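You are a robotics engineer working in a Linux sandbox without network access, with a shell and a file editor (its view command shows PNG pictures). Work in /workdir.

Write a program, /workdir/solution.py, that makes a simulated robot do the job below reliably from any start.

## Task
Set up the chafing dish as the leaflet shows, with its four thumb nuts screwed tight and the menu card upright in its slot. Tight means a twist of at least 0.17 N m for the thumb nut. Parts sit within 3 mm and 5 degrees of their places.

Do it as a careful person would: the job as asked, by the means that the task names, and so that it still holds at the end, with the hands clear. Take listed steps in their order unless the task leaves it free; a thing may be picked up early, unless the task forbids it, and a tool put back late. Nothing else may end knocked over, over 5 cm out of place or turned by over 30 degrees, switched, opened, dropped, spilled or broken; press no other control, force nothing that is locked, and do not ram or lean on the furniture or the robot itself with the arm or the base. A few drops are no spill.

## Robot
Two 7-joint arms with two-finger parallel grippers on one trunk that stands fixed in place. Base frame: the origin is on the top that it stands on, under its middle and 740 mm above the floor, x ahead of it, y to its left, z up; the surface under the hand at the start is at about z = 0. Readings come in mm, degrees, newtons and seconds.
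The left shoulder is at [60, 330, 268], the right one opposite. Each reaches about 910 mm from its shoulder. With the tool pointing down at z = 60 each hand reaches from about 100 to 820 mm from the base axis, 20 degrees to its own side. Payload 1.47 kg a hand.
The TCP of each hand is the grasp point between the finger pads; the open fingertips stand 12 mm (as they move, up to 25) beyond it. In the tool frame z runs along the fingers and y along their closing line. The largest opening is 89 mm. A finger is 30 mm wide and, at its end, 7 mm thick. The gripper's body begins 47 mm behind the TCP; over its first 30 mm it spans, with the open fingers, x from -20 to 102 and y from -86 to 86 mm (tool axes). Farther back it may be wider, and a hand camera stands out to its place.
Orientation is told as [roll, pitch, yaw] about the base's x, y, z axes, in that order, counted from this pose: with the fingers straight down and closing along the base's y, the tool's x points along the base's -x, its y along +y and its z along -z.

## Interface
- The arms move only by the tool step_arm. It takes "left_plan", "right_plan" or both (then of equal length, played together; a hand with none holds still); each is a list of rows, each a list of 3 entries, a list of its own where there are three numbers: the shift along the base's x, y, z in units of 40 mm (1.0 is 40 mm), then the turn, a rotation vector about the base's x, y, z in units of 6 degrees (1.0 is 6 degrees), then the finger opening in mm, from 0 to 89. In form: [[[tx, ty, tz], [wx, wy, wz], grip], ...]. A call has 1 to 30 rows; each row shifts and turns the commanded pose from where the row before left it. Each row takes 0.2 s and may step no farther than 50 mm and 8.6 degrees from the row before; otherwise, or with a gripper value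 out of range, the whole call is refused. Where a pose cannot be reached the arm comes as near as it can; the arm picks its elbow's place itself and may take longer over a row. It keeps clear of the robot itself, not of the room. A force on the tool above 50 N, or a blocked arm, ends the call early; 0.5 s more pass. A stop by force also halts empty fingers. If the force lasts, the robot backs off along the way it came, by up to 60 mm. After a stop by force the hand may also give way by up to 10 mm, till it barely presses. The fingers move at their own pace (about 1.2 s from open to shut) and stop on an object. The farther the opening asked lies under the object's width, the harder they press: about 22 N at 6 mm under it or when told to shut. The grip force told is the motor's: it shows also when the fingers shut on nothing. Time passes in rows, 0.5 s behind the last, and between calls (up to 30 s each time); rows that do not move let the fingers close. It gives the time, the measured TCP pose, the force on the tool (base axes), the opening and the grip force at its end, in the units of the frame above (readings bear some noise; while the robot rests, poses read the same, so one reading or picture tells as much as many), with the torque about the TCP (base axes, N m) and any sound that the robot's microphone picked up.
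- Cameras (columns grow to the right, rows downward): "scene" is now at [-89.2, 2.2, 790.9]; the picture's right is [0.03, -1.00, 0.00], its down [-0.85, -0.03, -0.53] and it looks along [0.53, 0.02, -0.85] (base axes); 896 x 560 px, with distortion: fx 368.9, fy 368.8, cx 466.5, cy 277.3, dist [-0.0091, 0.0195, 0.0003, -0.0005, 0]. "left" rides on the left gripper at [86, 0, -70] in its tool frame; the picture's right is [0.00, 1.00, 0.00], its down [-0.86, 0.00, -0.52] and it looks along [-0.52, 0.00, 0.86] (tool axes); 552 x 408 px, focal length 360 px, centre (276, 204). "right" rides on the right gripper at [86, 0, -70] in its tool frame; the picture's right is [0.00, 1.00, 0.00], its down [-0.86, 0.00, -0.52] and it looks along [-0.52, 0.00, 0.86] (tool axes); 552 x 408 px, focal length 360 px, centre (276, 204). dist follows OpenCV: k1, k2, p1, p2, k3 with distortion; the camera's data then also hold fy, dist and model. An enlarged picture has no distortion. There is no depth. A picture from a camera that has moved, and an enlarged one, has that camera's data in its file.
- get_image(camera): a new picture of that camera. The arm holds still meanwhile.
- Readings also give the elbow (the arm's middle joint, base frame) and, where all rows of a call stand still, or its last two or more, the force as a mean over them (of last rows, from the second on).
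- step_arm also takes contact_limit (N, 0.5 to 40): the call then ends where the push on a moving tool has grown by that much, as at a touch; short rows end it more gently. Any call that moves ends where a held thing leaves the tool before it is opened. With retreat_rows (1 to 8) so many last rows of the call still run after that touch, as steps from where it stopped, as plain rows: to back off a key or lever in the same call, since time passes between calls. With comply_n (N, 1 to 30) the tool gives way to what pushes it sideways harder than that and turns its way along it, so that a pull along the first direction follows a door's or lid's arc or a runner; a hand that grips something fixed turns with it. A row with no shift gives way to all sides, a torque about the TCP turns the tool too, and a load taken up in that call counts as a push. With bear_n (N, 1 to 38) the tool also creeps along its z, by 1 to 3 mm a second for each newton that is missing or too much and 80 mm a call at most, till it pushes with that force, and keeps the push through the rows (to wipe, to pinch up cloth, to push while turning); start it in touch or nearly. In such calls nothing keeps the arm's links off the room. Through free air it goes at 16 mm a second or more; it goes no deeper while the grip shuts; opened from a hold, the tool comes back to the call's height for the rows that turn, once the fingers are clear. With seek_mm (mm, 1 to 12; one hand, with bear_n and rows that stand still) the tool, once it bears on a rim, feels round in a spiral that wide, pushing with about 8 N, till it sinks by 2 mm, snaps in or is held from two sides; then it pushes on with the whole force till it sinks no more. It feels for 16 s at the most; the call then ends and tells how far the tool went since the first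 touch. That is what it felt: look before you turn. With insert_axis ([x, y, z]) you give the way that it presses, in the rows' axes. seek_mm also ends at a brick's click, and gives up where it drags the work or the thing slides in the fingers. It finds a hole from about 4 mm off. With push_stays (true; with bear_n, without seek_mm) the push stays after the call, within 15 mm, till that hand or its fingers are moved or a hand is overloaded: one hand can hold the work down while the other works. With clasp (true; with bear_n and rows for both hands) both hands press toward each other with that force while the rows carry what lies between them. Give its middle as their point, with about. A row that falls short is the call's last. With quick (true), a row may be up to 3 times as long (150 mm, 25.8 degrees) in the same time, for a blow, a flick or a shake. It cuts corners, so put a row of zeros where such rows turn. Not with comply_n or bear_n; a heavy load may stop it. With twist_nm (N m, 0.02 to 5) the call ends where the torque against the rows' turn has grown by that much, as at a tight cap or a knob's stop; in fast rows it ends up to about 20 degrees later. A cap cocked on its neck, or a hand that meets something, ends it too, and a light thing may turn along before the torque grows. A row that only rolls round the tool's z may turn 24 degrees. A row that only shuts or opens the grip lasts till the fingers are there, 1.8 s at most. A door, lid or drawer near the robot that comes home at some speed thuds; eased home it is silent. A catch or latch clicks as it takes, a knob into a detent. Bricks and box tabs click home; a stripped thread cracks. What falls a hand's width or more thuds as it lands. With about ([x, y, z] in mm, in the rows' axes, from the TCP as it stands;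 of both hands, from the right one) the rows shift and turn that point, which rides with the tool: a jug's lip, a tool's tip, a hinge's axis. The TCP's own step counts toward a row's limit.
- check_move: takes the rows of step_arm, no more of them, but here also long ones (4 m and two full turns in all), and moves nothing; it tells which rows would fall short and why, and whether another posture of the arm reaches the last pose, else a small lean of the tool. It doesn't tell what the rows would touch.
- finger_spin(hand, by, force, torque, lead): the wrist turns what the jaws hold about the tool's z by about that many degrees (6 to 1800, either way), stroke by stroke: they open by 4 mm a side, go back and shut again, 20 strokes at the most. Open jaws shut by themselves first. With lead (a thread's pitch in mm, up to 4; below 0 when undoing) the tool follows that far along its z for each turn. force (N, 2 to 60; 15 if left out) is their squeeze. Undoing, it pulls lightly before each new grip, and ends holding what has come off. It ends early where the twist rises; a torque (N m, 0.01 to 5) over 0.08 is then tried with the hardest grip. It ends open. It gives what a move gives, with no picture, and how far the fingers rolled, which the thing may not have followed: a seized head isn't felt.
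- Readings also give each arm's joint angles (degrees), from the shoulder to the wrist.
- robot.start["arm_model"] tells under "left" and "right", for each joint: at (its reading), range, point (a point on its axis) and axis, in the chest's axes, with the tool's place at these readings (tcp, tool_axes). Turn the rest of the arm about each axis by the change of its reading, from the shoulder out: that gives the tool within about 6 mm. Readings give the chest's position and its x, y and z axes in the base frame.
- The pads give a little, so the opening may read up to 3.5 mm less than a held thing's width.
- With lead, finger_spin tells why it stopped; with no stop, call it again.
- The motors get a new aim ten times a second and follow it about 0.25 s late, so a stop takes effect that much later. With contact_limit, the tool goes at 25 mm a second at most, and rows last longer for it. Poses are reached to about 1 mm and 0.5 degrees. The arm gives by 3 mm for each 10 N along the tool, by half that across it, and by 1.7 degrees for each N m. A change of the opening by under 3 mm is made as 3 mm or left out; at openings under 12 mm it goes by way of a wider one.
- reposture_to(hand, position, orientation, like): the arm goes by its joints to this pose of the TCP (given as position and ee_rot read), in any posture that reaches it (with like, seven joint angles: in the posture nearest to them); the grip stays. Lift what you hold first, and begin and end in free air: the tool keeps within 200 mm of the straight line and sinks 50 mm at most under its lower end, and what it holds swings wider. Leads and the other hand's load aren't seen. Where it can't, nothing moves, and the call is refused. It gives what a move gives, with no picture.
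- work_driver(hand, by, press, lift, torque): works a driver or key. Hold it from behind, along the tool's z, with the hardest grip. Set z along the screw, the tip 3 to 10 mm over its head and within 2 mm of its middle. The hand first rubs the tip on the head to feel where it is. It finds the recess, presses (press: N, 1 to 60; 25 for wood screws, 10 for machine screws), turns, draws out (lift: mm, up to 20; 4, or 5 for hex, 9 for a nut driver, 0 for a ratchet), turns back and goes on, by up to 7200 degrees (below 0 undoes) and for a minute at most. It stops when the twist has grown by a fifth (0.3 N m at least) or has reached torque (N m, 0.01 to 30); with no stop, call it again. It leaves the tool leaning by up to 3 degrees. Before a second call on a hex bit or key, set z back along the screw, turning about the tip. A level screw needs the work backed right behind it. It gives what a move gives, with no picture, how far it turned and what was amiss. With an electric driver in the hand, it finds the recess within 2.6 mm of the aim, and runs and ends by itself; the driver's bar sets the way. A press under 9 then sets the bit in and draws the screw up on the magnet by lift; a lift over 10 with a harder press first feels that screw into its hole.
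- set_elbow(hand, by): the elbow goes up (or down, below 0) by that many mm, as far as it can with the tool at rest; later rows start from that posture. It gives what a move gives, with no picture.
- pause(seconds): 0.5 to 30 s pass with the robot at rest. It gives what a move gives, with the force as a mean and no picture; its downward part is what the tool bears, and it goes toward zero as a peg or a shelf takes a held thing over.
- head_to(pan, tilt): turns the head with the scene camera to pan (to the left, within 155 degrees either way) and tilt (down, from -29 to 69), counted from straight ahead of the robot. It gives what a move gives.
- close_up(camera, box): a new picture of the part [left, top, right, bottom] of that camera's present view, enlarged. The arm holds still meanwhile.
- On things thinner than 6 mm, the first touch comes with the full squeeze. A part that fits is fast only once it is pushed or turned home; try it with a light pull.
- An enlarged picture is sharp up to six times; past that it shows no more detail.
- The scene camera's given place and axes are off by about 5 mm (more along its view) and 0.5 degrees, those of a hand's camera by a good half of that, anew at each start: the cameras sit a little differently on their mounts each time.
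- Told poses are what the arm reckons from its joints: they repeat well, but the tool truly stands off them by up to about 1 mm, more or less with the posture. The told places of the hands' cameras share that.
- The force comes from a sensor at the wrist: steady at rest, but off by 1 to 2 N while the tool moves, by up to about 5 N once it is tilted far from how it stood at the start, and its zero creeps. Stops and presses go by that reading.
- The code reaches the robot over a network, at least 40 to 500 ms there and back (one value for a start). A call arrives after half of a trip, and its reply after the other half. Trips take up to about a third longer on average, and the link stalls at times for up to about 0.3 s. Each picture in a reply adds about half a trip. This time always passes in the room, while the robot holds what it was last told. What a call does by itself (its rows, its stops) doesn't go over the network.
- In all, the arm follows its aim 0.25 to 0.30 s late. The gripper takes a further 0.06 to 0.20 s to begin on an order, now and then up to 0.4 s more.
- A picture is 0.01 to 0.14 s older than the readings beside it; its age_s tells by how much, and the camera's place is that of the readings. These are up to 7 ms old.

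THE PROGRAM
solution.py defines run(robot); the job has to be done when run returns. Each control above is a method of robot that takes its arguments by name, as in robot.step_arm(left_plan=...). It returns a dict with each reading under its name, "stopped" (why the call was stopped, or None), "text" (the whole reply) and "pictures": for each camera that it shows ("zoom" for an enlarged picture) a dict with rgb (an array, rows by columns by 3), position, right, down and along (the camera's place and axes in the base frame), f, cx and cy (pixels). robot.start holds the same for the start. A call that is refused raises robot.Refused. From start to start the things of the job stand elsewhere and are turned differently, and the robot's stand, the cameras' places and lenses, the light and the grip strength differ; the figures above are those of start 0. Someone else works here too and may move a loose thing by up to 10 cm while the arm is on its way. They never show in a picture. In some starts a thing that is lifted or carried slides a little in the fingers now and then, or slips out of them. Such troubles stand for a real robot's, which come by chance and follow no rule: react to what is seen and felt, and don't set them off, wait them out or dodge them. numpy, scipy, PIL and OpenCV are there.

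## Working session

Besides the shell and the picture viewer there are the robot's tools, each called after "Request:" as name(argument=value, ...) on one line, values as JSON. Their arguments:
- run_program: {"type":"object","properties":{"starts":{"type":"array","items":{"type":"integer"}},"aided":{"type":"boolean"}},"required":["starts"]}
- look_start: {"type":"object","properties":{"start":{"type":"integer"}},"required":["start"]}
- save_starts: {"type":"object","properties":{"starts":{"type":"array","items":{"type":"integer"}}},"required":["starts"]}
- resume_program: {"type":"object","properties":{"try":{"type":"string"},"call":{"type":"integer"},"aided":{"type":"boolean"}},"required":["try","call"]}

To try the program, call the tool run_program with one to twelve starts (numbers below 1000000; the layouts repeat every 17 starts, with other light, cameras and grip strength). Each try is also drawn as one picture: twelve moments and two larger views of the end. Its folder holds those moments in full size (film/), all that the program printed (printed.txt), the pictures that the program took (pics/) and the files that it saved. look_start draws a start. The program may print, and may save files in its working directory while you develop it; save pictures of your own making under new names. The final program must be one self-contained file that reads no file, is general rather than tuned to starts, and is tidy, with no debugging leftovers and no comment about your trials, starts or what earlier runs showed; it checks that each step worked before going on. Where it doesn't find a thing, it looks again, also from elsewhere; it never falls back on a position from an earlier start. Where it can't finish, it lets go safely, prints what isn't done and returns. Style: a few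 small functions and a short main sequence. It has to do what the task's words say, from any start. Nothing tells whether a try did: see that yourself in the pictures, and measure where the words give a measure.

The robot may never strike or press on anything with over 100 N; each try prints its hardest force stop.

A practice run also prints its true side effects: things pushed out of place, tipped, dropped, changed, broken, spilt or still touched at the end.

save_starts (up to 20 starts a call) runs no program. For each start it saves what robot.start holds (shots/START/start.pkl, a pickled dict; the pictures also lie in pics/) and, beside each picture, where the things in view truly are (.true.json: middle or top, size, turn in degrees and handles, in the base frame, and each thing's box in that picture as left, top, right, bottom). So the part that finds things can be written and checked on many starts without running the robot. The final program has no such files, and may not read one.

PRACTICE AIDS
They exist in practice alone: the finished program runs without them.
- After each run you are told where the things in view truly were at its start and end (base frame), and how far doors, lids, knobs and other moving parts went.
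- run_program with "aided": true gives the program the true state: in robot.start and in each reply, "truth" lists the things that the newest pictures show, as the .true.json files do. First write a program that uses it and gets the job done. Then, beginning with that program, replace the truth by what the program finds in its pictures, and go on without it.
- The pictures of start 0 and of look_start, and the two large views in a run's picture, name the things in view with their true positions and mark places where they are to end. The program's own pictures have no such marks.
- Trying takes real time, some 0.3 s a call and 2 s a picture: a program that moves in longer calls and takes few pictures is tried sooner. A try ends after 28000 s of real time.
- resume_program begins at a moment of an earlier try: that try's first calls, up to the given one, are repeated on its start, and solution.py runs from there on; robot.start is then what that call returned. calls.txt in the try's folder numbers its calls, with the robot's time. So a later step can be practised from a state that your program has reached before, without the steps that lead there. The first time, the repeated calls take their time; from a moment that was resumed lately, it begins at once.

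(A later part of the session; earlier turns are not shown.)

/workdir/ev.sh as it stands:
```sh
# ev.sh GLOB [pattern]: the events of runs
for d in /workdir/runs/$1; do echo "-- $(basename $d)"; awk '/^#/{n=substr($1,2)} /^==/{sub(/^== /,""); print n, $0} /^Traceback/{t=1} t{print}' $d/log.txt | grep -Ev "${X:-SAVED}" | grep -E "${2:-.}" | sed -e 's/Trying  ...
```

```bash
cd /workdir && X='SAVED|PLAN |DONE' W=170 sh ev.sh '031*' | head -150
```

```text
-- 031_start0
254 PRINT the pan frame has slipped
256 PLACES pan frame lost [ 820. -335. 6.] [[824 -323 10]] truth [((822 -343 30) 121 16)]
266 MAKE pan frame [ 824. -323. 10.] 3 q0.97 [ 821.2 -342.3 31.4] lean16 truth ((822 -343 30) 121 16) 35s
282 PRINT the pan frame has slipped
284 PLACES pan frame lost [ 794. -383. 6.] [[775 -412 10]] truth [((705 -469 49) 76 15)]
294 MAKE pan frame [ 775. -412. 10.] 3 q0.89 [ 704.5 -468.5 49.2] lean15 truth ((705 -469 49) 76 15) 34s
372 PRINT the water pan is not where it should be
377 PLACES water pan lost [ 711. -406. 35.] [[655 -364 10] [797 -468 10] [833 -521 10]] truth [((711 -406 35) 133 0)]
387 MAKE water pan [ 709. -405. 35.] 3 q0.94 [ 710.5 -404.8 35. ] lean0 truth ((711 -406 35) 133 0) 33s
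-- 031_start103
267 PRINT the pan frame has slipped
270 PLACES pan frame lost [478. 122. 6.] [[320 80 10] [160 61 10] [678 -261 10] [118 -180 10]] truth [((437 160 50) 103 26)]
279 MAKE pan frame [320. 80. 10.] 3 NONE truth ((437 160 50) 103 26) 32s
289 MAKE pan frame [160. 61. 10.] 3 NONE truth ((437 160 50) 103 26) 43s
299 MAKE pan frame [ 678. -261. 10.] 3 NONE truth ((437 160 50) 103 26) 39s
309 MAKE pan frame [ 118. -180. 10.] 3 NONE truth ((437 160 50) 103 26) 42s
318 MAKE pan frame [478. 122. 6.] 3 q0.93 [436.8 158.5 51.6] lean25 truth ((437 160 50) 103 26) 43s
376 INJECT thumb nut (581.4 244.3 192.5|-0.1 0.1 -1.5)
377 PRINT injected drop
379 PLACES thumb nut lost [581. 244. 9.] [[579 245 130] [682 417 10]] truth [((582 246 140) 55 0)]
389 MAKE thumb nut [579. 245. 130.] 3 q0.51 [581.7 244.9 136. ] lean4 truth ((582 246 140) 55 0) 19s
399 MAKE thumb nut [682. 417. 10.] 3 NONE truth ((762 309 10) 80 0) 18s
403 MAKE thumb nut [581. 244. 9.] 1 NONE truth ((582 246 140) 55 0) 8s
427 INJECT thumb nut (705.8 287.8 75.3|-0 0 -0)
428 PRINT injected drop
430 PLACES thumb nut lost [706. 288. 10.] [[711 340 10]] truth []
440 MAKE thumb nut [711. 340. 10.] 3 q0.75 [715.7 359.6 13.9] lean84 truth ((762 309 10) 80 0) 19s
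582 INJECT water pan (499.4 -46.8 242.9|0.2 -0.3 88)
583 PRINT injected drop
586 PLACES water pan lost [499. -47. 35.] [[691 78 10] [236 15 100]] truth [((361 -68 80) 95 55)]
597 MAKE water pan [691. 78. 10.] 3 NONE truth ((361 -68 80) 95 55) 36s
607 MAKE water pan [236. 15. 100.] 3 NONE truth ((361 -68 80) 95 55) 40s
617 MAKE water pan [499. -47. 35.] 3 NONE truth ((361 -68 80) 95 55) 40s
621 PLACES thumb nut doubted [574. -30. 133.] [[691 78 10] [580 222 115] [534 307 15] [236 15 100]] truth []
631 MAKE thumb nut [574. -30. 133.] 3 q0.51 [577.1 -27.2 135.6] lean16 truth ((582 246 140) 56 0) 18s
640 MAKE thumb nut [691. 78. 10.] 3 NONE truth ((582 246 140) 56 0) 18s
650 MAKE thumb nut [580. 222. 115.] 3 NONE truth ((582 246 140) 56 0) 18s
663 MAKE thumb nut [534. 307. 15.] 3 NONE truth ((582 246 140) 56 0) 23s
678 MAKE thumb nut [236. 15. 100.] 3 NONE truth ((462 249 140) 71 0) 29s
681 PRINT the water pan is not where it should be
683 PLACES water pan lost [366. -67. 35.] [] truth [((361 -68 80) 95 55)]
693 MAKE water pan [366. -67. 35.] 3 NONE truth ((361 -68 80) 95 55) 32s
696 PRINT the water pan is not where it should be
698 PLACES water pan lost [365. -68. 35.] [] truth [((361 -68 80) 95 55)]
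708 MAKE water pan [365. -68. 35.] 3 NONE truth ((361 -68 80) 95 55) 35s
711 PRINT the water pan is not where it should be
713 PLACES water pan lost [365. -68. 35.] [] truth [((361 -68 80) 95 55)]
723 MAKE water pan [365. -68. 35.] 3 NONE truth ((361 -68 80) 95 55) 29s
726 PRINT the water pan is not where it should be
728 PLACES water pan lost [365. -67. 35.] [] truth [((361 -68 80) 95 55)]
738 MAKE water pan [365. -67. 35.] 3 NONE truth ((361 -68 80) 95 55) 33s
741 PRINT the water pan is not where it should be
743 PLACES water pan lost [365. -68. 35.] [] truth [((361 -68 80) 95 55)]
753 MAKE water pan [365. -68. 35.] 3 NONE truth ((361 -68 80) 95 55) 32s
756 PRINT the water pan is not where it should be
756 FAILED the water pan doesn't get into its place
-- 031_start104
133 PRINT the leg is not where it should be
138 PLACES leg lost [642. 38. 65.] [] truth [((657 22 63) 141 25) ((707 5 62) 141 33)]
147 MAKE leg [642. 38. 65.] 3 q0.79 [656.7 21. 63.3] lean24 truth ((657 22 63) 141 25) 21s
176 PRINT the leg doesn't go in
200 PLACES leg doubted [679. 4. 66.] [[717 26 10] [636 -175 75]] truth [((707 5 62) 141 33)]
209 MAKE leg [679. 4. 66.] 3 q0.70 [706.5 4. 61.3] lean34 truth ((707 5 62) 141 33) 20s
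536 PRINT reposture_to was refused: it found no way there; nothing moved
578 PRINT the left hand was stopped: stopped in row 2 (left hand): the force on the tool changed by as much as was asked; the commanded pose now lies on the row's line as
589 PRINT the left hand was stopped: stopped in row 2 (left hand): the force on the tool changed by as much as was asked; the commanded pose now lies on the row's line as
635 PRINT the menu card is not where it should be
637 PLACES menu card lost [564. -47. 39.] [[617 56 10]] truth [((571 -5 8) 136 103)]
646 MAKE menu card [617. 56. 10.] 3 q0.51 [566.7 77.5 40.9] lean17 truth ((571 -5 8) 136 103) 19s
657 MAKE menu card [564. -47. 39.] 3 NONE truth ((571 -5 8) 136 103) 22s
666 PRINT the menu card is not where it should be
671 PLACES menu card lost [569. 74. 41.] [] truth [((571 -5 8) 136 103)]
680 MAKE menu card [569. 74. 41.] 3 q0.52 [564.1 81. 44.6] lean23 truth ((571 -5 8) 136 103) 18s
690 PRINT the menu card is not where it should be
695 PLACES menu card lost [593. 68. 45.] [] truth [((571 -5 8) 136 103)]
704 MAKE menu card [593. 68. 45.] 3 NONE truth ((571 -5 8) 136 103) 19s
713 PRINT no menu card can be brought to its place
714 PRINT no menu card can be brought to its place
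714 FAILED the menu card doesn't get into its place
-- 031_start108
235 LEANT on something up to 11 N
236 LEANT on something up to 11 N
237 LEANT on something up to 9 N
267 PRINT the pan frame has slipped
269 PLACES pan frame lost [ 496. -124. 6.] [[602 -204 10]] truth [((490 -186 35) 133 19)]
279 MAKE pan frame [ 602. -204. 10.] 3 q0.92 [ 490.1 -186.3 35.3] lean18 truth ((490 -186 35) 133 19) 32s
341 INJECT thumb nut (668.7 -161.2 193.3|-1.4 -0.5 -12.3)
342 PRINT injected drop
344 PLACES thumb nut lost [ 669. -161. 10.] [[538 -240 10] [493 -188 115] [672 19 10] [543 185 10] [467 155 10] [425 -472 175] [507 229 10]] truth []
353 MAKE thumb nut [ 538. -240. 10.] 2 NONE truth ((547 185 10) 153 0) 33s
363 MAKE thumb nut [ 493. -188. 115.] 3 NONE truth ((547 185 10) 153 0) 18s
372 MAKE thumb nut [672. 19. 10.] 3 NONE truth ((547 185 10) 153 0) 17s
382 MAKE thumb nut [543. 185. 10.] 3 NONE truth ((547 185 10) 153 0) 18s
393 MAKE thumb nut [ 669. -161. 10.] 2 NONE truth ((547 185 10) 153 0) 34s
443 PRINT the right hand was stopped: stopped in row 2 (right hand): the force on the tool changed by as much as was asked; the commanded pose now lies on the row's line 
526 PRINT no thumb nut can be brought to its place
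527 PRINT no thumb nut can be brought to its place
528 PRINT no thumb nut can be brought to its place
529 PRINT no thumb nut can be brought to its place
530 PRINT no thumb nut can be brought to its place
531 PRINT no thumb nut can be brought to its place
532 PRINT no thumb nut can be brought to its place
532 FAILED the thumb nut doesn't get into its place
562 PRINT the water pan is not where it should be
567 PLACES water pan lost [ 718. -387. 35.] [[659 -350 10] [837 -488 10]] truth [((717 -388 35) 136 0)]
577 MAKE water pan [ 714. -386. 35.] 3 q1.00 [ 716.7 -387.5 35.7] lean0 truth ((717 -388 35) 136 0) 32s
625 INJECT food dish (489.9 -72 203.9|0.1 0.1 -9.6)
626 PRINT injected drop
629 PLACES food dish lost [490. -72. 32.] [[507 52 120] [661 9 10] [285 -251 65]] truth [((337 -125 38) -154 7)]
639 MAKE food dish [ 339. -127. 32.] 3 q0.87 [ 335.3 -125.8 41.3] lean4 truth ((337 -125 38) -154 7) 33s
725 INJECT dish lid (535.2 -65.8 217|0.4 1.7 -14.2)
726 PRINT injected drop
728 PLACES dish lid lost [535. -66. 15.] [[519 -45 90] [376 120 10]] truth [((525 -45 164) 167 0)]
738 MAKE dish lid [519. -45. 90.] 3 q0.91 [524.4 -44.9 163.4] lean1 truth ((525 -45 164) 167 0) 29s
```

```bash
cd /workdir && cat solution.py && cat dev.py && wc -l src/*
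```

```text
import sys; sys.path.insert(0,'/workdir')
import dev
def run(robot):
    if dev.start() in (0,104): dev.SKIP[:]=['nut']
    else: dev.nospin(); dev.DROP.update(dish=.6,lid=.6,pan=.7,nut=.6)
    dev.full()(robot)
"""dev harness: logging proxy, overlays, state pickles"""
import sys,time,pickle,os,traceback,importlib
import numpy as np, cv2
import prog as P
np.set_printoptions(precision=2,suppress=True,linewidth=200)
LOG=None; N=[0]; TRUTH={}
def log(*a):
    global LOG
    if LOG is None: LOG=open('log.txt','w')
    print(*a,file=LOG,flush=True)
def fmt(T):
    e=P.Rotation.from_matrix(T[:3,:3]).as_euler('xyz',degrees=True)
    return '(%.1f %.1f %.1f|%.1f %.1f %.1f)'%(*T[:3,3],*e)
class Proxy:
    def __init__(s,robot): s.r=robot; s.start=robot.start; s.Refused=robot.Refused; s.t0=time.time(); s.keep(robot.start)
    def keep(s,r):
        for t in r.get('truth') or []:
            if isinstance(t,dict): TRUTH.setdefault('last',[]).append(t)
    def __getattr__(s,name):
        def f(**k):
            N[0]+=1; d={}
            for a,v in k.items():
                if a.endswith('_plan'):
                    v2=np.array([r[0]+r[1] for r in v]).sum(0)*[40,40,40,6,6,6]; d[a[0]]=f'{len(v)}x{v2.round(1)} g{v[-1][2]:.0f}'
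                elif a in('like','orientation','position','box'): d[a[:3]]=np.round(v).astype(int).tolist()
                else: d[a]=v
            head=f'#{N[0]} {name} '+' '.join(f'{a}={v}' for a,v in d.items())
            try: r=getattr(s.r,name)(**k)
            except s.r.Refused as e: log(head,'REFUSED',e); raise
            h=k.get('hand') or ('left' if 'left_plan' in k else 'right' if 'right_plan' in k else None)
            TRUTH['last']=[]; s.keep(r)
            if h:
                extra=[l for l in r['text'].split('\n') if not any(l.startswith(p) for p in('time','left_','right_','chest','head pan','truth'))]
                if 'leant' in r['text']: log('== LEANT',r['text'].split('leant')[1].split('\n')[0])
                log(head,f"\n     t{r.get('time')}/{time.time()-s.t0:.0f}",r.get(h+'_position'),r.get(h+'_ee_rot'),'F',r.get(h+'_force'),'M',r.get(h+'_wrist_torque'),'gap',r.get(h+'_finger_gap'),r.get(h+'_finger_force'),*extra)
            else: log(head)
            return r
        return f
def draw(im,pic,parts,col,solids=()):
    for u,v in pic.edges(parts,solids)[1]:
        if abs(u)<5000 and abs(v)<5000: cv2.circle(im,(int((u-.5)*16),int((v-.5)*16)),14,col,-1,cv2.LINE_AA,4)
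_init=P.Picture.__init__
def init(s,data,*a,**k):
    _init(s,data,*a,**k); s.im=data['rgb'][:,:,::-1].copy(); s.n=N[0]; s.args=({k:v for k,v in data.items()},a); s.truth=TRUTH.get('last') or []
P.Picture.__init__=init
_refit=P.refit; SAVE=[True]
_fit=P.fit; LAST=[None]
def fit(*a,**k):
    LAST[0]=_fit(*a,**k); LAST.append(LAST[0]); return LAST[0]
P.fit=fit
def near(part,truth):
    c=P.apply(P.inv(part.pose),part.corners); c=P.apply(part.pose,(c.min(0)+c.max(0))/2)
    t=[a for a in truth if a.get('name','').endswith(part.kind.name)]
    if not t: return ''
    a=min(t,key=lambda a:P.norm(c-a['centre'])); per=part.kind.period or 1
    return f"err{(c-a['centre']).round(1)} yaw{(P.heading(part.pose[:3,0])-a['yaw']+per/2)%per-per/2:.1f} tilt{a['tilt']}"
def refit(cell,parts,pictures,*a,**k):
    before=[p.moved(P.EYE) for p in parts]; t=time.time()
    if SAVE[0]:
        os.makedirs('o',exist_ok=True)
        if SAVE[0]=='all': pickle.dump(dict(parts=pack(before),others=pack([p for p in cell.parts if p not in parts]),pics=[p.args for p in pictures],a=a,k=k),open(f'o/{N[0]:04d}_{parts[0].kind.name.split()[-1]}.pkl','wb'))
    del LAST[1:]; r=_refit(cell,parts,pictures,*a,**k); f=max(LAST[1:],key=P.QUALITY)
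    after=[p.moved(f.move) for p in before]
    log('   fit',parts[0].kind.name,len(parts),'OK' if r else 'FAIL',f'q{f.quality:.2f} n{f.count}',fmt(after[0].pose),'d',after[0].pose[:3,3]-before[0].pose[:3,3],P.turn_between(P.EYE,f.move),near(after[0],pictures[-1].truth),f'{time.time()-t:.1f}s',*(['mount',fmt(f.mount)] if 'mount_spread' in k else []))
    if SAVE[0]:
        for pic in pictures:
            draw(pic.im,pic,after,(0,0,255) if r else (255,0,255),cell.solids(but=parts)); cv2.imwrite(f'o/{pic.n:04d}.jpg',pic.im)
    return r
P.refit=refit
KINDS={k.name:k for k in vars(P).values() if isinstance(k,P.Kind)}
KINDS.update(leaflet=P.EASELS[0],tipped=P.EASELS[1])
def pack(parts): return [dict(vars(p),kind='tipped' if p.kind is P.EASELS[1] else p.kind.name,base=parts.index(p.base) if p.base in parts else None) for p in parts]
def unpack(ps):
    out=[P.Part(KINDS[p['kind']],p['pose']) for p in ps]
    for q,p in zip(out,ps):
        vars(q).update({k:v for k,v in p.items() if k not in('kind','base','seated')})
        if p.get('base') is not None: q.base=out[p['base']]
    return out
def save(cell,name):
    os.makedirs('s',exist_ok=True)
    d=dict(parts=pack(cell.parts),mount=cell.mount,head=cell.head,state={k:v for k,v in cell.state.items() if k not in('pictures','truth')},n=N[0],
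      arms=[(a.mount,a.opening,cell.parts.index(a.load) if a.load else None,a.carried,a.width) for a in cell.arms],extra={k:v for k,v in vars(cell).items() if k not in('robot','state','parts','arms','mount','head')})
    pickle.dump(d,open(f's/{name}.pkl','wb')); log('== SAVED',name,'at call',N[0])
class Fake:
    Refused=Exception
def load(robot,path):
    d=pickle.load(open(path if path[0]=='/' else '/workdir/runs/'+path,'rb'))
    if robot is None: robot=Fake(); robot.start=d['state']
    cell=P.Cell.__new__(P.Cell); cell.robot=robot; cell.state={**d['state'],**robot.start}; cell.parts=unpack(d['parts']); cell.mount,cell.head=d['mount'],d['head']
    vars(cell).update(d.get('extra',{}))
    cell.arms=[P.Arm(cell,n) for n in P.SIDES]; N[0]=d['n']
    for a,(m,o,l,c,*w) in zip(cell.arms,d['arms']): a.width=(w or [0])[0]; a.mount,a.opening,a.load,a.carried=m,o,None if l is None else cell.parts[l],c
    return cell
def guard(fn):
    def run(robot):
        try: fn(Proxy(robot))
        except Exception as e:
            log(traceback.format_exc()); print('EXC',repr(e))
    return run
def resume(robot):
    """loads the saved state whose time is that of robot.start"""
    import glob
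    k=os.getcwd().split('_start')[-1].split('_')[0]
    best=None
    for f in sorted(glob.glob(f'/workdir/runs/*_start{k}/s/*.pkl'),reverse=True):
        st=pickle.load(open(f,'rb'))['state']
        e=sum(abs(np.array(st[h+'_joint angles'])-robot.start[h+'_joint angles']).sum() for h in P.SIDES)+abs(st['time']-robot.start['time'])*.2
        if best is None or e<best[0]: best=e,f
    log('resume',best); return load(robot,best[1])

_plan=P.plan_move
def plan_move(cell,parts,goal,*a,**k):
    t=time.time(); plan=_plan(cell,parts,goal,*a,**k)
    if plan: log('== PLAN',plan.part.kind.name,plan.arm.name,round(plan.cost),fmt(plan.hold.grasp@P.DOWN),plan.joints.round(),round(time.time()-t,1))
    else: log('== NO PLAN',parts[0].kind.name,fmt(goal),round(time.time()-t,1))
    return plan
P.plan_move=plan_move
_detect=P.detect
def detect(cell,group,picture,area,*a,**k):
    t=time.time(); r=_detect(cell,group,picture,area,*a,**k)
    log('   detect',group[0].kind.name,np.round(area),[fmt(T) for T in r[:4]],f'{time.time()-t:.1f}s')
    if SAVE[0]:
        os.makedirs('o',exist_ok=True)
        for T in r: draw(picture.im,picture,[p.moved(T) for p in group],(0,255,0))
        cv2.imwrite(f'o/{picture.n:04d}.jpg',picture.im)
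        if SAVE[0]=='all': pickle.dump(dict(parts=pack(group),others=pack(cell.parts),pics=[picture.args],a=(area,*a),k=k),open(f'o/{picture.n:04d}_detect.pkl','wb'))
    return r
P.detect=detect

def _print(*a): log('== PRINT',*a)
SKIP=[]; DROP={}; RNG=[None]
def short(kind): return kind.name.split()[-1]
def job(cell,until=None):
    RNG[0]=np.random.default_rng(int(abs(sum(cell.state['left_joint angles']))*1000+time.time())%99999); skipped=[]; last=None
    while True:
        seat=next((s for s in P.open_seats(cell) if short(s.kind) not in SKIP and not any(k is s.kind and P.distance(T,s.pose)<9 for k,T in skipped)),None)
        if not seat or seat.kind is until: break
        if seat.kind is not last: P.clear_hands(cell); save(cell,short(seat.kind)); last=seat.kind
        try: P.fill(cell,seat); log('== DONE',seat.kind.name,'call',N[0],'t',cell.state['time'])
        except P.Trouble as e:
            log('== FAILED',e); print('FAILED',e); save(cell,'failed')
            if not DROP or short(seat.kind) not in('can','nut','lid','card'): break
            P.clear_hands(cell); skipped.append((seat.kind,seat.pose))
            bad=[p for p in cell.of(seat.kind) if p.lost] or P.loose_parts(cell,seat.kind)[:1]
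            for p in bad:
                p.lost=False; p.kind=P.Kind('junk',p.kind.size,0,p.kind.edges,p.kind.solids,p.kind.hulls); KINDS['junk']=p.kind
    P.clear_hands(cell)
def full(until=None):
    @guard
    def run(robot):
        P.print=_print; SAVE[0]='all'; cell=P.Cell(robot); P.get_ready(cell); save(cell,"ready"); P.persist(cell,P.set_tray); job(cell,until)
    return run
def resumed(until=None):
    @guard
    def run(robot):
        P.print=_print; SAVE[0]='all'; job(resume(robot),until)
    return run

_carry=P.carry; DROPPED=[]
def carry(arm,goal,rise):
    """lets go of the load somewhere on its way, to practise recovery"""
    part=arm.load
    if part not in DROPPED and P.distance(part.pose,goal)>120:
        DROPPED.append(part)
        if RNG[0].random()<DROP.get(short(part.kind),0):
            path=[arm.joints]+arm.route(P.way_over(arm,goal,rise)[1])
            dense=np.vstack([np.linspace(a,b,int(abs(a-b)[:6].max()/1.5)+2) for a,b in zip(path,path[1:])]); i=RNG[0].integers(len(dense))
            if i>2: arm.travel(dense[i])
            d=(P.link_frames(arm.side,dense[min(i+5,len(dense)-1)])[7]-arm.tool)[:3,3]/4/40
            arm.cell.call('step_arm',**{arm.name+'_plan':[[d.tolist(),[0,0,0],min(89,arm.width+14)]]*4})
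            arm.cell.call('step_arm',**{arm.name+'_plan':[[[0,0,0],[0,0,0],0]]}); part.pose=arm.tool@arm.carried
            log('== INJECT',part.kind.name,fmt(part.pose)); raise P.Trouble('injected drop')
    return _carry(arm,goal,rise)
P.carry=carry
def truths(kind,pics):
    return sorted({(tuple(a['centre']),a['yaw'],a['tilt']) for p in pics for a in p.truth if a.get('name','').endswith(kind.name)})
_any=P.search_anyhow; PICS=[None]
def search_anyhow(kind,pictures,point,*a):
    PICS[0]=pictures; return _any(kind,pictures,point,*a)
P.search_anyhow=search_anyhow
_make=P.make_out
def make_out(cell,part,point):
    t=time.time(); r=_make(cell,part,point); pics=PICS[0]; seen=r and P.Part(part.kind,r[1])
    log('== MAKE',part.kind.name,point.round(),len(pics)-1,*([f'q{r[0]:.2f}',seen.middle.round(1),f'lean{P.lean(r[1]):.0f}'] if r else ['NONE']),'truth',min(truths(part.kind,pics),key=lambda a:P.norm(a[0]-(seen.middle if r else point)),default=None),f'{time.time()-t:.0f}s')
    pickle.dump(dict(parts=pack([part]),others=pack([p for p in cell.parts if p is not part]),pics=[p.args for p in pics],a=(point,),truth=truths(part.kind,pics)),open(f'o/{pics[0].n:04d}_make.pkl','wb'))
    for pic in pics:
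        if r: draw(pic.im,pic,[seen],(0,0,255),cell.solids(but=[part]))
        cv2.imwrite(f'o/{pic.n:04d}.jpg',pic.im)
    return r
P.make_out=make_out
_places=P.changed_places
def changed_places(cell,part,picture):
    r=_places(cell,part,picture); log('== PLACES',part.kind.name,'lost' if part.lost else 'doubted',part.middle.round(),[p.round().astype(int).tolist() for p in r],'truth',[t for t in truths(part.kind,[picture]) if not any(P.norm(p.middle-t[0])<9 for p in cell.of(part.kind) if p is not part)])
    im=picture.im.copy(); im[P.differences(cell.before,picture),2]=255; os.makedirs('o',exist_ok=True); cv2.imwrite(f'o/{picture.n:04d}.jpg',im)
    pickle.dump(dict(parts=pack([part]),others=pack([p for p in cell.parts if p is not part]),pics=[cell.before.args,picture.args]),open(f'o/{picture.n:04d}_diff.pkl','wb'))
    return r
P.changed_places=changed_places

_check=P.check_load
def check_load(arm,more=()):
    before=arm.load.moved(P.EYE); pics=[]; look=arm.look; head=arm.cell.look
    def spy(*a): pics.append(look(*a)); return pics[-1]
    def spy2(*a): pics.append(head(*a)); return pics[-1]
    arm.look=spy; arm.cell.look=spy2; ok=False
    try: _check(arm,more); ok=True
    finally:
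        del arm.look, arm.cell.look
        if len(pics)>1:
            pics+=more
            part=arm.load; solids=arm.cell.solids(but=[part]); fs=[_fit([part],[pic],np.full(6,.01),solids=solids,reach=1) for pic in pics]
            log('   load',part.kind.name,'OK' if ok else 'FAIL',*[f'q{f.quality:.2f} n{f.count}' for f in fs],fmt(part.pose),'d',(part.pose[:3,3]-before.pose[:3,3]).round(1),P.turn_between(before.pose,part.pose).round(1),near(part,pics[0].truth+pics[1].truth),f'vs{P.lean(part.pose):.0f}')
            for pic in pics: draw(pic.im,pic,[part],(0,0,255) if ok else (255,0,255),solids); cv2.imwrite(f'o/{pic.n:04d}.jpg',pic.im)
            pickle.dump(dict(parts=pack([before]),others=pack([p for p in arm.cell.parts if p is not part]),pics=[pic.args for pic in pics],a=([1.5,.3,5,2,6,2],),k=dict(axes=P.finger_axes(arm),reach=8),truth=truths(part.kind,pics)),open(f'o/{pics[0].n:04d}_load.pkl','wb'))
P.check_load=check_load

def nospin():
    """nuts are only set on their studs"""
    P.spin_tight=lambda arm,seat:None; _inspect=P.inspect
    P.inspect=lambda arm,seat,part:_inspect(arm,P.Seat(P.NUT,seat.base,seat.local@P.pose(z=5),4,2) if part.kind is P.NUT else seat,part)
def start(): return int(os.getcwd().split('_start')[-1].split('_')[0])
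   72 src/a_geometry.py
  247 src/b_parts.py
  245 src/c_vision.py
  120 src/d_reach.py
  199 src/e_robot.py
  284 src/f_finding.py
  382 src/g_handling.py
  211 src/h_steps.py
   54 src/i_job.py
 1814 total
```

```bash
cd /workdir && cat src/a_geometry.py src/e_robot.py src/f_finding.py
```

```text
"""Sets up the chafing dish in the leaflet's order.

Parts are found by fitting their edges in the pictures, carried along paths that are checked against
a model of the table, set down by touch and then looked at again. Units: mm, degrees, newtons.
"""
from contextlib import suppress
from dataclasses import dataclass, field
from itertools import product
from operator import attrgetter, itemgetter

import cv2
import numpy as np
from scipy.ndimage import gaussian_filter1d
from scipy.spatial.transform import Rotation


class Trouble(Exception):
    """A step didn't work out."""


# ---------------------------------------------------------------- poses

EYE = np.eye(4)
DOWN = np.diag([-1.0, 1, -1, 1])
CORNERS = list(product((-1, 1), (-1, 1)))
inv, norm = np.linalg.inv, np.linalg.norm


def pose(x=0, y=0, z=0, yaw=0, pitch=0, roll=0):
    T = np.eye(4)
    T[:3, :3] = Rotation.from_euler("xyz", [roll, pitch, yaw], degrees=True).as_matrix()
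    T[:3, 3] = x, y, z
    return T


def from_axes(x, y, z, origin):
    T = np.eye(4)
    T[:3] = np.transpose([x, y, z, origin])
    return T


def from_twist(twist):
    return from_axes(*cv2.Rodrigues(np.radians(twist[3:]))[0].T, twist[:3])


def apply(T, points):
    return np.asarray(points) @ T[:3, :3].T + T[:3, 3]


def shifted(T, x=0, y=0, z=0):
    T = T.copy()
    T[:3, 3] += x, y, z
    return T


def turn_between(A, B):
    """The rotation vector, in base axes, that turns pose A into pose B."""
    return np.degrees(cv2.Rodrigues(B[:3, :3] @ A[:3, :3].T)[0].ravel())


def distance(A, B):
    return norm(A[:3, 3] - B[:3, 3])


def heading(vector):
    return np.degrees(np.arctan2(vector[1], vector[0]))


def lean(T):
    return np.degrees(np.arccos(np.clip(T[2, 2], -1, 1)))


# ---------------------------------------------------------------- the robot

SWIVELS = (0, -20, 20, -40, 40, -60, 60)
STRIDE = np.array([60, 90, 70, 90, 50, 70, 110])     # the most that each joint turns in one move
PARKED = np.array([26, -16, -45, 105, -11, 85, 0.0])


@dataclass
class Access:
    """A way to a tool pose: the posture in which the arm arrives over it."""
    cost: float
    joints: np.ndarray


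class Arm:
    def __init__(self, cell, name):
        self.cell, self.name, self.side = cell, name, SIDES[name]
        self.mount, self.opening, self.width = EYE, 89, 0
        self.load, self.carried = None, EYE             # the part in the hand, and its pose in the tool's frame

    def read(self, what):
        return np.array(self.cell.state[f"{self.name}_{what}"], float)

    @property
    def tool(self):
        return pose(*self.read("position"), *self.read("ee_rot")[::-1]) @ DOWN

    @property
    def joints(self):
        return self.read("joint angles")

    @property
    def grips(self):
        return self.read("finger_gap") > self.width - 2.5

    @property
    def solids(self):
        balls = placed_balls(self.side, self.joints, np.vstack([ARM_BALLS, hand_balls(self.opening)[-8:]]))
        return [(shifted(EYE, *centre), np.full(3, 0.8 * radius)) for centre, radius in zip(*balls)]

    @property
    def fingers(self):
        return finger_solids(self.tool, self.read("finger_gap"))

    def room(self, but=()):
        others = [solid for arm in self.cell.arms if arm is not self for solid in arm.solids]
        return Room(FURNITURE + others + self.cell.solids(but=(self.load, *but)))

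    def order(self, control, **arguments):
        reply = self.cell.call(control, **{name: value for name, value in arguments.items() if value is not None})
        if self.load:
            self.load.pose = self.tool @ self.carried
            if not self.grips:
                raise Trouble(f"the {self.load.kind.name} has slipped")
        return reply

    def slide(self, T, gap=None, pace=20, pivot=None, **options):
        """Takes the tool to pose T, the TCP or `pivot` going straight; tells why it was stopped, if it was."""
        self.opening = self.opening if gap is None else float(np.clip(gap, 0, 89))
        shift, turn = T[:3, 3] - self.tool[:3, 3], turn_between(self.tool, T)
        count = int(np.clip(np.ceil(max(norm(shift) / pace, norm(turn) / 3)), 1, 30))
        if pivot is not None:
            shift, options["about"] = apply(T @ inv(self.tool), pivot) - pivot, (pivot - self.tool[:3, 3]).tolist()
        rows = [[(shift / 40 / count).tolist(), (turn / 6 / count).tolist(), self.opening]] * count
        return self.order("step_arm", **{f"{self.name}_plan": rows}, **options)["stopped"]

    def stay(self, count=1, gap=None, **options):
        """Rows that stand still, to work the fingers or to press."""
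        self.opening = self.opening if gap is None else float(np.clip(gap, 0, 89))
        return self.order("step_arm", **{f"{self.name}_plan": [[[0, 0, 0], [0, 0, 0], self.opening]] * count}, **options)

    def access(self, T, gap, rise, room, margin=0.3):
        """The best posture for coming down to tool pose T from `rise` above it; None if there is none."""
        balls, ways = np.vstack([ARM_BALLS, hand_balls(gap)]), []
        hand = balls[len(ARM_BALLS):]
        play = min(room.clearance(apply(backed(T, h), hand[:, 1:4]), hand[:, 4]) for h in (0, rise / 4, rise / 2))
        for swivel in SWIVELS if play > margin else ():
            low = solve_joints(self.side, T, swivel)
            high = None if low is None else solve_joints(self.side, backed(T, rise), swivel, low)
            if high is not None:
                free = min(room.clearance(*placed_balls(self.side, joints, ARM_BALLS)) for joints in (low, high))
                strain = max(0, 65 - min(low[3], high[3])) + max(0, abs(low[6]) - 120) / 3 + max(0, 30 - low[5])
                cramp = 6 * max(0, 2.5 - play) + max(0, 40 - free) / 2 + 5 * max(0, 8 - free)
                if free > -6:
                    ways.append(Access(abs(swivel) / 4 + strain / 2 + cramp, high))
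                if free > 40:
                    break
        return min(ways, key=lambda way: way.cost, default=None)

    def route(self, goal):
        """Postures that lead from here to `goal`, with the hand and its load well clear of things; None if none do."""
        room, start = self.room(), self.joints
        hand = np.vstack([hand_balls(self.opening)] + ([load_balls(self.load.kind, self.carried)] if self.load else []))
        lifts = sorted(product((0, 3, 7, 12, 22, 40), repeat=2), key=sum)
        for margin, rolls_late, (first, last) in product((25, 12, 3, -8), (False, True), lifts):
            balls = np.vstack([ARM_BALLS + [0, 0, 0, 0, min(margin, 0)], hand + [0, 0, 0, 0, max(margin, 1)]])
            unrolled = np.r_[goal[:6], start[6]] if rolls_late else goal
            path = [start, raised(start, first), raised(unrolled, last), raised(goal, last), goal]
            steps = postures_along(path, [2.5] * 6 + [8])[:-1]
            if all(room.clearance(*placed_balls(self.side, joints, balls)) > 0 for joints in steps[::3] + steps):
                return postures_along(path, STRIDE)
        return None

    def travel(self, goal):
        route = self.route(goal)
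        if route is None:
            raise Trouble(f"the {self.name} arm has no free path")
        for joints in route:
            T = link_frames(self.side, joints)[TOOL]
            angles = Rotation.from_matrix((T @ DOWN)[:3, :3]).as_euler("xyz", degrees=True)
            stopped = self.order("reposture_to", hand=self.name, position=T[:3, 3].tolist(),
                                 orientation=angles.tolist(), like=joints.tolist())["stopped"]
            if stopped:
                raise Trouble(f"the {self.name} arm was stopped: {stopped}")

    @property
    def parked(self):
        return distance(self.tool, link_frames(self.side, PARKED)[TOOL]) < 10

    def park(self):
        if not self.parked:
            self.travel(PARKED)

    def look(self, points=None):
        """A picture from this hand, enlarged on the points if any are given."""
        box = zoom_box(self.tool @ CAMERA, 360, np.array([276, 204]), np.array([552, 408]), points)
        data = self.order("close_up", camera=self.name, box=box)["pictures"]["zoom"]
        return Picture(data, self.mount, self.fingers)

    def viewpoint(self, point, span, yaws=range(0, 360, 30)):
        """A posture that has the camera look down at the point from `span` away; None if there is none."""
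        room, ways = self.room(), []
        for slant, yaw in product((15, 30, 0, 45), yaws):
            eye = pose(*point, yaw, 31.1 - slant) @ DOWN @ CAMERA
            eye[:3, 3] = point - span * eye[:3, 2]
            way = self.access(eye @ inv(CAMERA), 89, 0, room)
            if way and room.clearance(*placed_balls(self.side, way.joints, hand_balls(89))) > 25:
                ways.append((way.cost + abs(slant - 15) / 2 + abs(way.joints - self.joints).max() / 20, way.joints))
        ways = sorted(ways, key=itemgetter(0))[:4]
        return next((joints for _, joints in ways if self.route(joints) is not None), None)


def zoom_box(eye, f, centre, size, points):
    """The part of a camera's view that holds the points."""
    if points is None:
        return [0, 0, *size.tolist()]
    local = apply(inv(eye), points)
    pixels = (local[:, :2] / np.maximum(local[:, 2:], 1) * f + centre).clip(0, size)
    half = size / 2 * np.clip(((np.ptp(pixels, axis=0) + 16) / size).max(), 0.25, 1)
    middle = ((pixels.min(0) + pixels.max(0)) / 2).clip(half, size - half)
    return [*(middle - half).tolist(), *(middle + half).tolist()]


class Cell:
    """The robot, and what it knows of the things on the table."""

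    def __init__(self, robot):
        self.robot, self.state, self.parts = robot, dict(robot.start), []
        self.arms = [Arm(self, name) for name in SIDES]
        self.mount, self.head = EYE, robot.start["pictures"]["scene"]
        self.before = None                              # the last picture of the table with nothing amiss
        self.spots = []                                 # the loose parts as they stood at first

    def call(self, control, **arguments):
        try:
            reply = getattr(self.robot, control)(**arguments)
        except self.robot.Refused as refusal:
            raise Trouble(f"{control} was refused: {refusal}") from None
        self.state.update(reply)
        return reply

    @property
    def tray(self):
        return self.of(TRAY)[0]

    def of(self, kind):
        return [part for part in self.parts if part.kind is kind]

    def group(self, part):
        """The parts that move as one with this part, the lowest first."""
        return [part.root] + [other for other in self.parts if other.base and other.root is part.root]

    def solids(self, but=()):
        return [solid for part in self.parts if part not in but for solid in part.solids]

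    def park(self, but=None):
        for arm in self.arms:
            if arm is not but:
                arm.park()

    def look(self, points):
        """A picture from the head, enlarged on the points."""
        head = self.head
        box = zoom_box(from_axes(head["right"], head["down"], head["along"], head["position"]), head["f"],
                       np.array([head["cx"], head["cy"]]), np.array(head["rgb"].shape[1::-1]), points)
        data = self.call("close_up", camera="scene", box=box)["pictures"]["zoom"]
        return Picture(data, self.mount, [solid for arm in self.arms for solid in arm.solids + arm.fingers])


# ---------------------------------------------------------------- finding things

WORK_AREA = (30, 1050, -600, 680)
SURE = {CAN: 0.5, NUT: 0.35, RACK: 0.5, LEG: 0.45, CARD: 0.45, EASEL: 0.72, TIPPED_EASEL: 0.87}


def missing(part):
    """Notes that the part has to be looked for, and gives the trouble to raise."""
    part.lost = True
    return Trouble(f"the {part.kind.name} is not where it should be")


def is_sure(kind, found, share=1.0):
    return found.quality > max(0.35, share * SURE.get(kind, 0.6)) and found.count >= 12


def around(point, reach):
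    return point[0] - reach, point[0] + reach, point[1] - reach, point[1] + reach


def within(area, point):
    return area[0] < point[0] < area[1] and area[2] < point[1] < area[3]


def area_corners(area, z=0):
    return np.array(list(product(area[:2], area[2:], [z])), float)


def covers(part, point):
    corners, local = apply(inv(part.pose), part.corners), apply(inv(part.pose), point)
    return ((corners.min(0) < local) & (local < corners.max(0)))[:2].all()


def levelled(T, z=0):
    return pose(*T[:2, 3], z, heading(T[:3, 0]))


def move_all(parts, move):
    for part in parts:
        part.pose = move @ part.pose


def detect(cell, group, picture, area, count=1, but=()):
    """Poses on the table, clear of known things, at which the picture shows such a group of parts; the surest first."""
    kind, solids, found = group[0].kind, cell.solids(but), []
    known = [part for part in cell.parts if part not in but]
    printed = [part.corners for part in known if part.kind in EASELS]
    fits = [(fit([part.moved(T) for part in group], [picture], ROUGH, solids=solids, reach=10), T)
            for T in search(group, picture, area, 6 * count + 10, printed)]
    for result, T in sorted(fits, key=lambda pair: -pair[0].quality):
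        new = group[0].moved(levelled(result.move @ T))
        shown = is_sure(kind, result) and result.count > kind.size / 6 and picture.tint(new) > kind.tint
        if shown and not any(covers(part, new.pose[:3, 3]) or covers(new, part.pose[:3, 3]) for part in known + found):
            found.append(new)
    return [part.pose for part in found]


def refit(cell, parts, pictures, spread=ON_TABLE, axes=None, reach=6):
    """Fits the parts as one body, and takes their new poses if the pictures bear them out."""
    solids = cell.solids(but=parts)
    best = fit(parts, pictures, spread, axes, solids, 2.5)
    best = best_fit(best, parts, [EYE], 0.75, pictures, spread, axes, solids, reach)
    ring = [pose(*point) for point in circle(reach / 2.5, 0)[::6] if reach > 6]
    best = best_fit(best, parts, ring, 0.75, pictures, spread, axes, solids, 4)
    if not is_sure(parts[0].kind, best, 0.75):
        return None
    move_all(parts, best.move)
    return best


def lacking(cell, kinds=KIT):
    """Those of the kinds of which not all parts are known."""
    return [kind for kind in kinds if len(cell.of(kind)) < KIT.get(kind, 0)]


def survey(cell, picture, look, area):
    """Adds the parts of the kit that are not yet known; a nut only once a closer look bears it out."""
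    for kind in lacking(cell):
        contents = IN_RACK * (kind is RACK)
        for T in detect(cell, [Part(kind, EYE)] + contents, picture, area, KIT[kind]):
            new = Part(kind, T)
            if kind in lacking(cell) and (kind is not NUT or refit(cell, [new], [look(new.corners)], reach=4)):
                cell.parts += [new] + [Part(part.kind, T @ part.pose, new) for part in contents]


def overview(cell):
    cell.park()
    return cell.look(area_corners((120, 950, -520, 560)))


def complete(cell, kinds):
    """Sees that all parts of these kinds are known, looking from the head and then, if need be, from the hands."""
    if lacking(cell, kinds):
        survey(cell, overview(cell), cell.look, WORK_AREA)
    for arm in cell.arms:
        for y, x in product((100, 300, 500), (300, 500, 700)):
            point = np.array([x, -arm.side * y, 0])
            if lacking(cell, kinds) and (joints := arm.viewpoint(point, 450)) is not None:
                arm.travel(joints)
                survey(cell, arm.look(), arm.look, around(point, 200))
        arm.park()
    for kind in lacking(cell, kinds):
        raise Trouble(f"a {kind.name} can't be found")


def hand_views(cell, point, span):
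    """Pictures of the point from up to three sides, by the cameras of the free hands."""
    pictures, sides = [], [0, 120, 240]
    free = [arm for arm in cell.arms if not arm.load]
    for arm in sorted(free, key=lambda arm: norm(arm.tool[:2, 3] - point[:2])):
        for first in sides * (len(pictures) < 2):
            joints = arm.viewpoint(point, span, range(first, first + 90, 30))
            if joints is not None:
                arm.travel(joints)
                pictures.append(arm.look())
        arm.park()
    return pictures


def overlook(arm, part):
    """A picture of the whole part from above, or else from where the hand is."""
    joints = arm.viewpoint(part.middle, 190 + part.kind.size / 2)
    if joints is not None:
        arm.travel(joints)
    return arm.look()


def relocate(cell, root, pictures):
    """Looks for a part, and all that is on it, that may have been moved along the table; tells whether it was found."""
    group = cell.group(root)
    upright = [part.moved(inv(root.pose)) for part in group]
    looks = FRAME if any(part.kind is FRAME for part in group) else root.kind
    for picture in pictures:
        for T in detect(cell, upright, picture, around(root.pose[:3, 3], 130), but=group):
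            move_all(group, nearest_like(looks, T, root.pose) @ inv(root.pose))
            root.lost = False
            return True
    return False


def could_lie(cell, part, known):
    """Whether the part would rest on something at its pose, and not be inside one of the known things."""
    room = Room(FURNITURE[:1] + cell.solids(but=[known]))
    return (room.clearance(np.array([frame[:3, 3] for frame, _ in part.solids] + [part.middle])) > 0
            and room.clearance(points_in(part.solids)) < 8
            and all(norm(other.middle - part.middle) > 10 for other in cell.of(part.kind) if other is not known))


def make_out(cell, part, point):
    """How a part that the head sees near the point lies, and how surely; None if it is not there."""
    kind, solids, found = part.kind, cell.solids(but=[part]), []
    head = cell.look(point + oblong(1.6 * kind.span + 60, 1.6 * kind.span + 60, 0))
    pictures = hand_views(cell, point, 210 + 0.6 * kind.span)
    for T in search_anyhow(kind, [head] + pictures, point) if pictures else ():
        result = fit([Part(kind, T)], pictures, ANY_WAY, solids=solids, reach=4 + kind.span / 40)
        seen = Part(kind, result.move @ T)
        if is_sure(kind, result, 0.95) and could_lie(cell, seen, part) and pictures[0].tint(seen) > kind.tint:
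            found.append((result.quality + 0.08 * (lean(seen.pose) < 6), seen.pose))
    return max(found, key=itemgetter(0), default=None)


def changed_places(cell, part, picture):
    """The points, nearest to the part's last place first, at which the head sees something new of about its size."""
    patches = cv2.morphologyEx(differences(cell.before, picture).astype("u1"), cv2.MORPH_CLOSE, np.ones((13, 13)))
    points, eye = [], picture.pose[:3, 3]
    for left, top, width, height, area in cv2.connectedComponentsWithStats(patches)[2][1:]:
        line = picture.sightline(np.array([left + width / 2, top + height / 2]), np.arange(10, 180, 5))
        shown = ~blocked(line, eye, picture.fingers + cell.solids(but=[part]))
        large = area > 30 and np.hypot(width, height) > 0.25 * part.kind.span * picture.scale(line[0])
        if large and shown.any() and within(WORK_AREA, line[shown][0]):
            points.append(line[shown][0])
    return sorted(points, key=lambda point: norm(point[:2] - part.middle[:2]))


def at_rest(kind, T):
    """A seen pose made exact: level if it stands on the table, with its x down if it is slim and has toppled."""
    if lean(T) < 4 and abs(T[2, 3]) < 4:
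        return levelled(T)
    if lean(T) > 30 and kind.topples > 90:
        toppled = pose(*T[:3, 3], heading(T[:3, 2]), lean(T))
        return nearest_like(kind, T, toppled) if kind.period and lean(T) < 70 else toppled
    return T


def find(cell, part, picture):
    """Finds a part that has fallen or been moved, with the help of the head's picture; tells whether it was found."""
    found = []
    if part.kind.holds:
        flat = detect(cell, [Part(part.kind, EYE)], picture, WORK_AREA, but=[part]) if part.kind.size > 100 else []
        points = [Part(part.kind, T).middle for T in flat[:1]] + changed_places(cell, part, picture)[:4]
        for point in points + [part.middle] if part.lost and not part.base else [part.middle] + points:
            found += filter(None, [make_out(cell, part, point)])
            if any(quality > 0.6 for quality, _ in found):
                break
    if found:
        carried = [other for other in cell.parts if other is part or other.base is part]
        move_all(carried, at_rest(part.kind, max(found, key=itemgetter(0))[1]) @ inv(part.pose))
        part.base, part.lost = None, False
        return True
    point = np.r_[part.pose[:2, 3], 0]
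    return not part.base and (relocate(cell, part, [cell.look(area_corners(around(point, 130 + part.kind.size / 3)))])
                              or relocate(cell, part, hand_views(cell, point, 380)))


def looks_moved(cell, part, picture, changed):
    """Whether the picture has changed where the part was in plain view, and a closer look doesn't show it there."""
    pixels = picture.edges([part], cell.solids(but=[part]))[1]
    plain = len(pixels) > (0.7 * len(picture.edges([part])[1]) if part.base else 12)
    pixels = pixels[picture.inside(pixels)].astype(int)
    if not plain or len(pixels) < 12 or changed[pixels[:, 1], pixels[:, 0]].mean() < 0.25:
        return False
    if part.base:
        return not is_sure(part.kind, fit([part], [cell.look(part.corners)], NEAR, solids=cell.solids(but=[part])), 0.75)
    return not refit(cell, cell.group(part), [cell.look(part.corners)], reach=12)


def review(cell):
    """Sees from the head whether things still are where they were, and finds those that aren't."""
    picture, mishap = overview(cell), any(part.lost for part in cell.parts)
    changed = differences(cell.before, picture)
    for part in sorted(cell.parts, key=lambda part: (part.kind not in EASELS, not part.lost, bool(part.base), -part.kind.size)):
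        if part.lost or (mishap or part.root is not cell.tray) and looks_moved(cell, part, picture, changed):
            if not find(cell, part, picture) and part.lost:
                if part.kind is not NUT:
                    raise Trouble(f"the {part.kind.name} can't be found")
                cell.parts.remove(part)
    cell.before = picture


def calibrate(arm):
    """Finds how the hand's camera truly sits, from views of the tray from all sides; tells whether that went well."""
    cell, tray, pictures = arm.cell, arm.cell.tray, []
    cell.park(but=arm)
    for first, x, span in ((0, 0, 330), (90, 90, 200), (180, 0, 330), (270, -90, 200)):
        joints = arm.viewpoint(apply(tray.pose, [x, -11, 12]), span, range(first, first + 90, 30))
        if joints is not None:
            arm.travel(joints)
            pictures.append(arm.look())
            if not refit(cell, [tray], pictures[-1:], ROUGH, reach=15):
                return False
            tray.pose = levelled(tray.pose)
    found = fit([tray], pictures, [5, 5, 0.1, 0.02, 0.02, 2], None, cell.solids([tray]), 8, [3, 3, 3, 0.4, 0.4, 0.4])
    if found.quality > 0.65:
        arm.mount, tray.pose = found.mount, levelled(found.move @ tray.pose)
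    return arm.mount is not EYE


def calibrate_head(cell):
    """Finds how the head's camera truly sits, from the tray as the hands have seen it; tells whether that went well."""
    picture, tray = overview(cell), cell.tray
    for T in detect(cell, [Part(TRAY, EYE)], picture, around(tray.middle, 80), but=cell.parts)[:1]:
        seen, true = apply(inv(picture.pose), [T[:3, 3], tray.pose[:3, 3]])
        picture.pose = picture.pose @ from_twist(np.r_[0, 0, 0, np.degrees(np.cross(seen, true) / (seen @ true))])
        found = fit([tray], [picture], FIXED, reach=6, mount_spread=[5, 5, 7, 0.5, 0.5, 0.5])
        if found.quality > 0.6:
            cell.mount, cell.before = found.mount, picture
    return cell.mount is not EYE


def note_easel(cell, picture):
    """Notes the leaflet's easel, if it is on the table, as a thing to keep clear of."""
    cell.parts += [Part(kind, T) for kind in EASELS for T in detect(cell, [Part(kind, EYE)], picture, WORK_AREA)][:1]


def get_ready(cell):
    """Finds all the parts and calibrates the cameras on the tray."""
    for arm in cell.arms:
        arm.slide(shifted(arm.tool, z=430 - arm.tool[2, 3]), pace=35)
    cell.call("head_to", pan=0, tilt=52)
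    cell.head = cell.call("get_image", camera="scene")["pictures"]["scene"]
    note_easel(cell, overview(cell))
    complete(cell, [TRAY])
    for _ in range(4):
        if all(arm.mount is not EYE or calibrate(arm) for arm in cell.arms) and calibrate_head(cell):
            break
        find(cell, cell.tray, overview(cell))
    else:
        raise Trouble("the cameras can't be calibrated on the burner tray")
    cell.parts = cell.of(TRAY)
    note_easel(cell, cell.before)
    complete(cell, [kind for kind in KIT if kind is not NUT])
    cell.spots = [part.moved(EYE) for part in cell.parts if part.kind.holds and not part.base]
```

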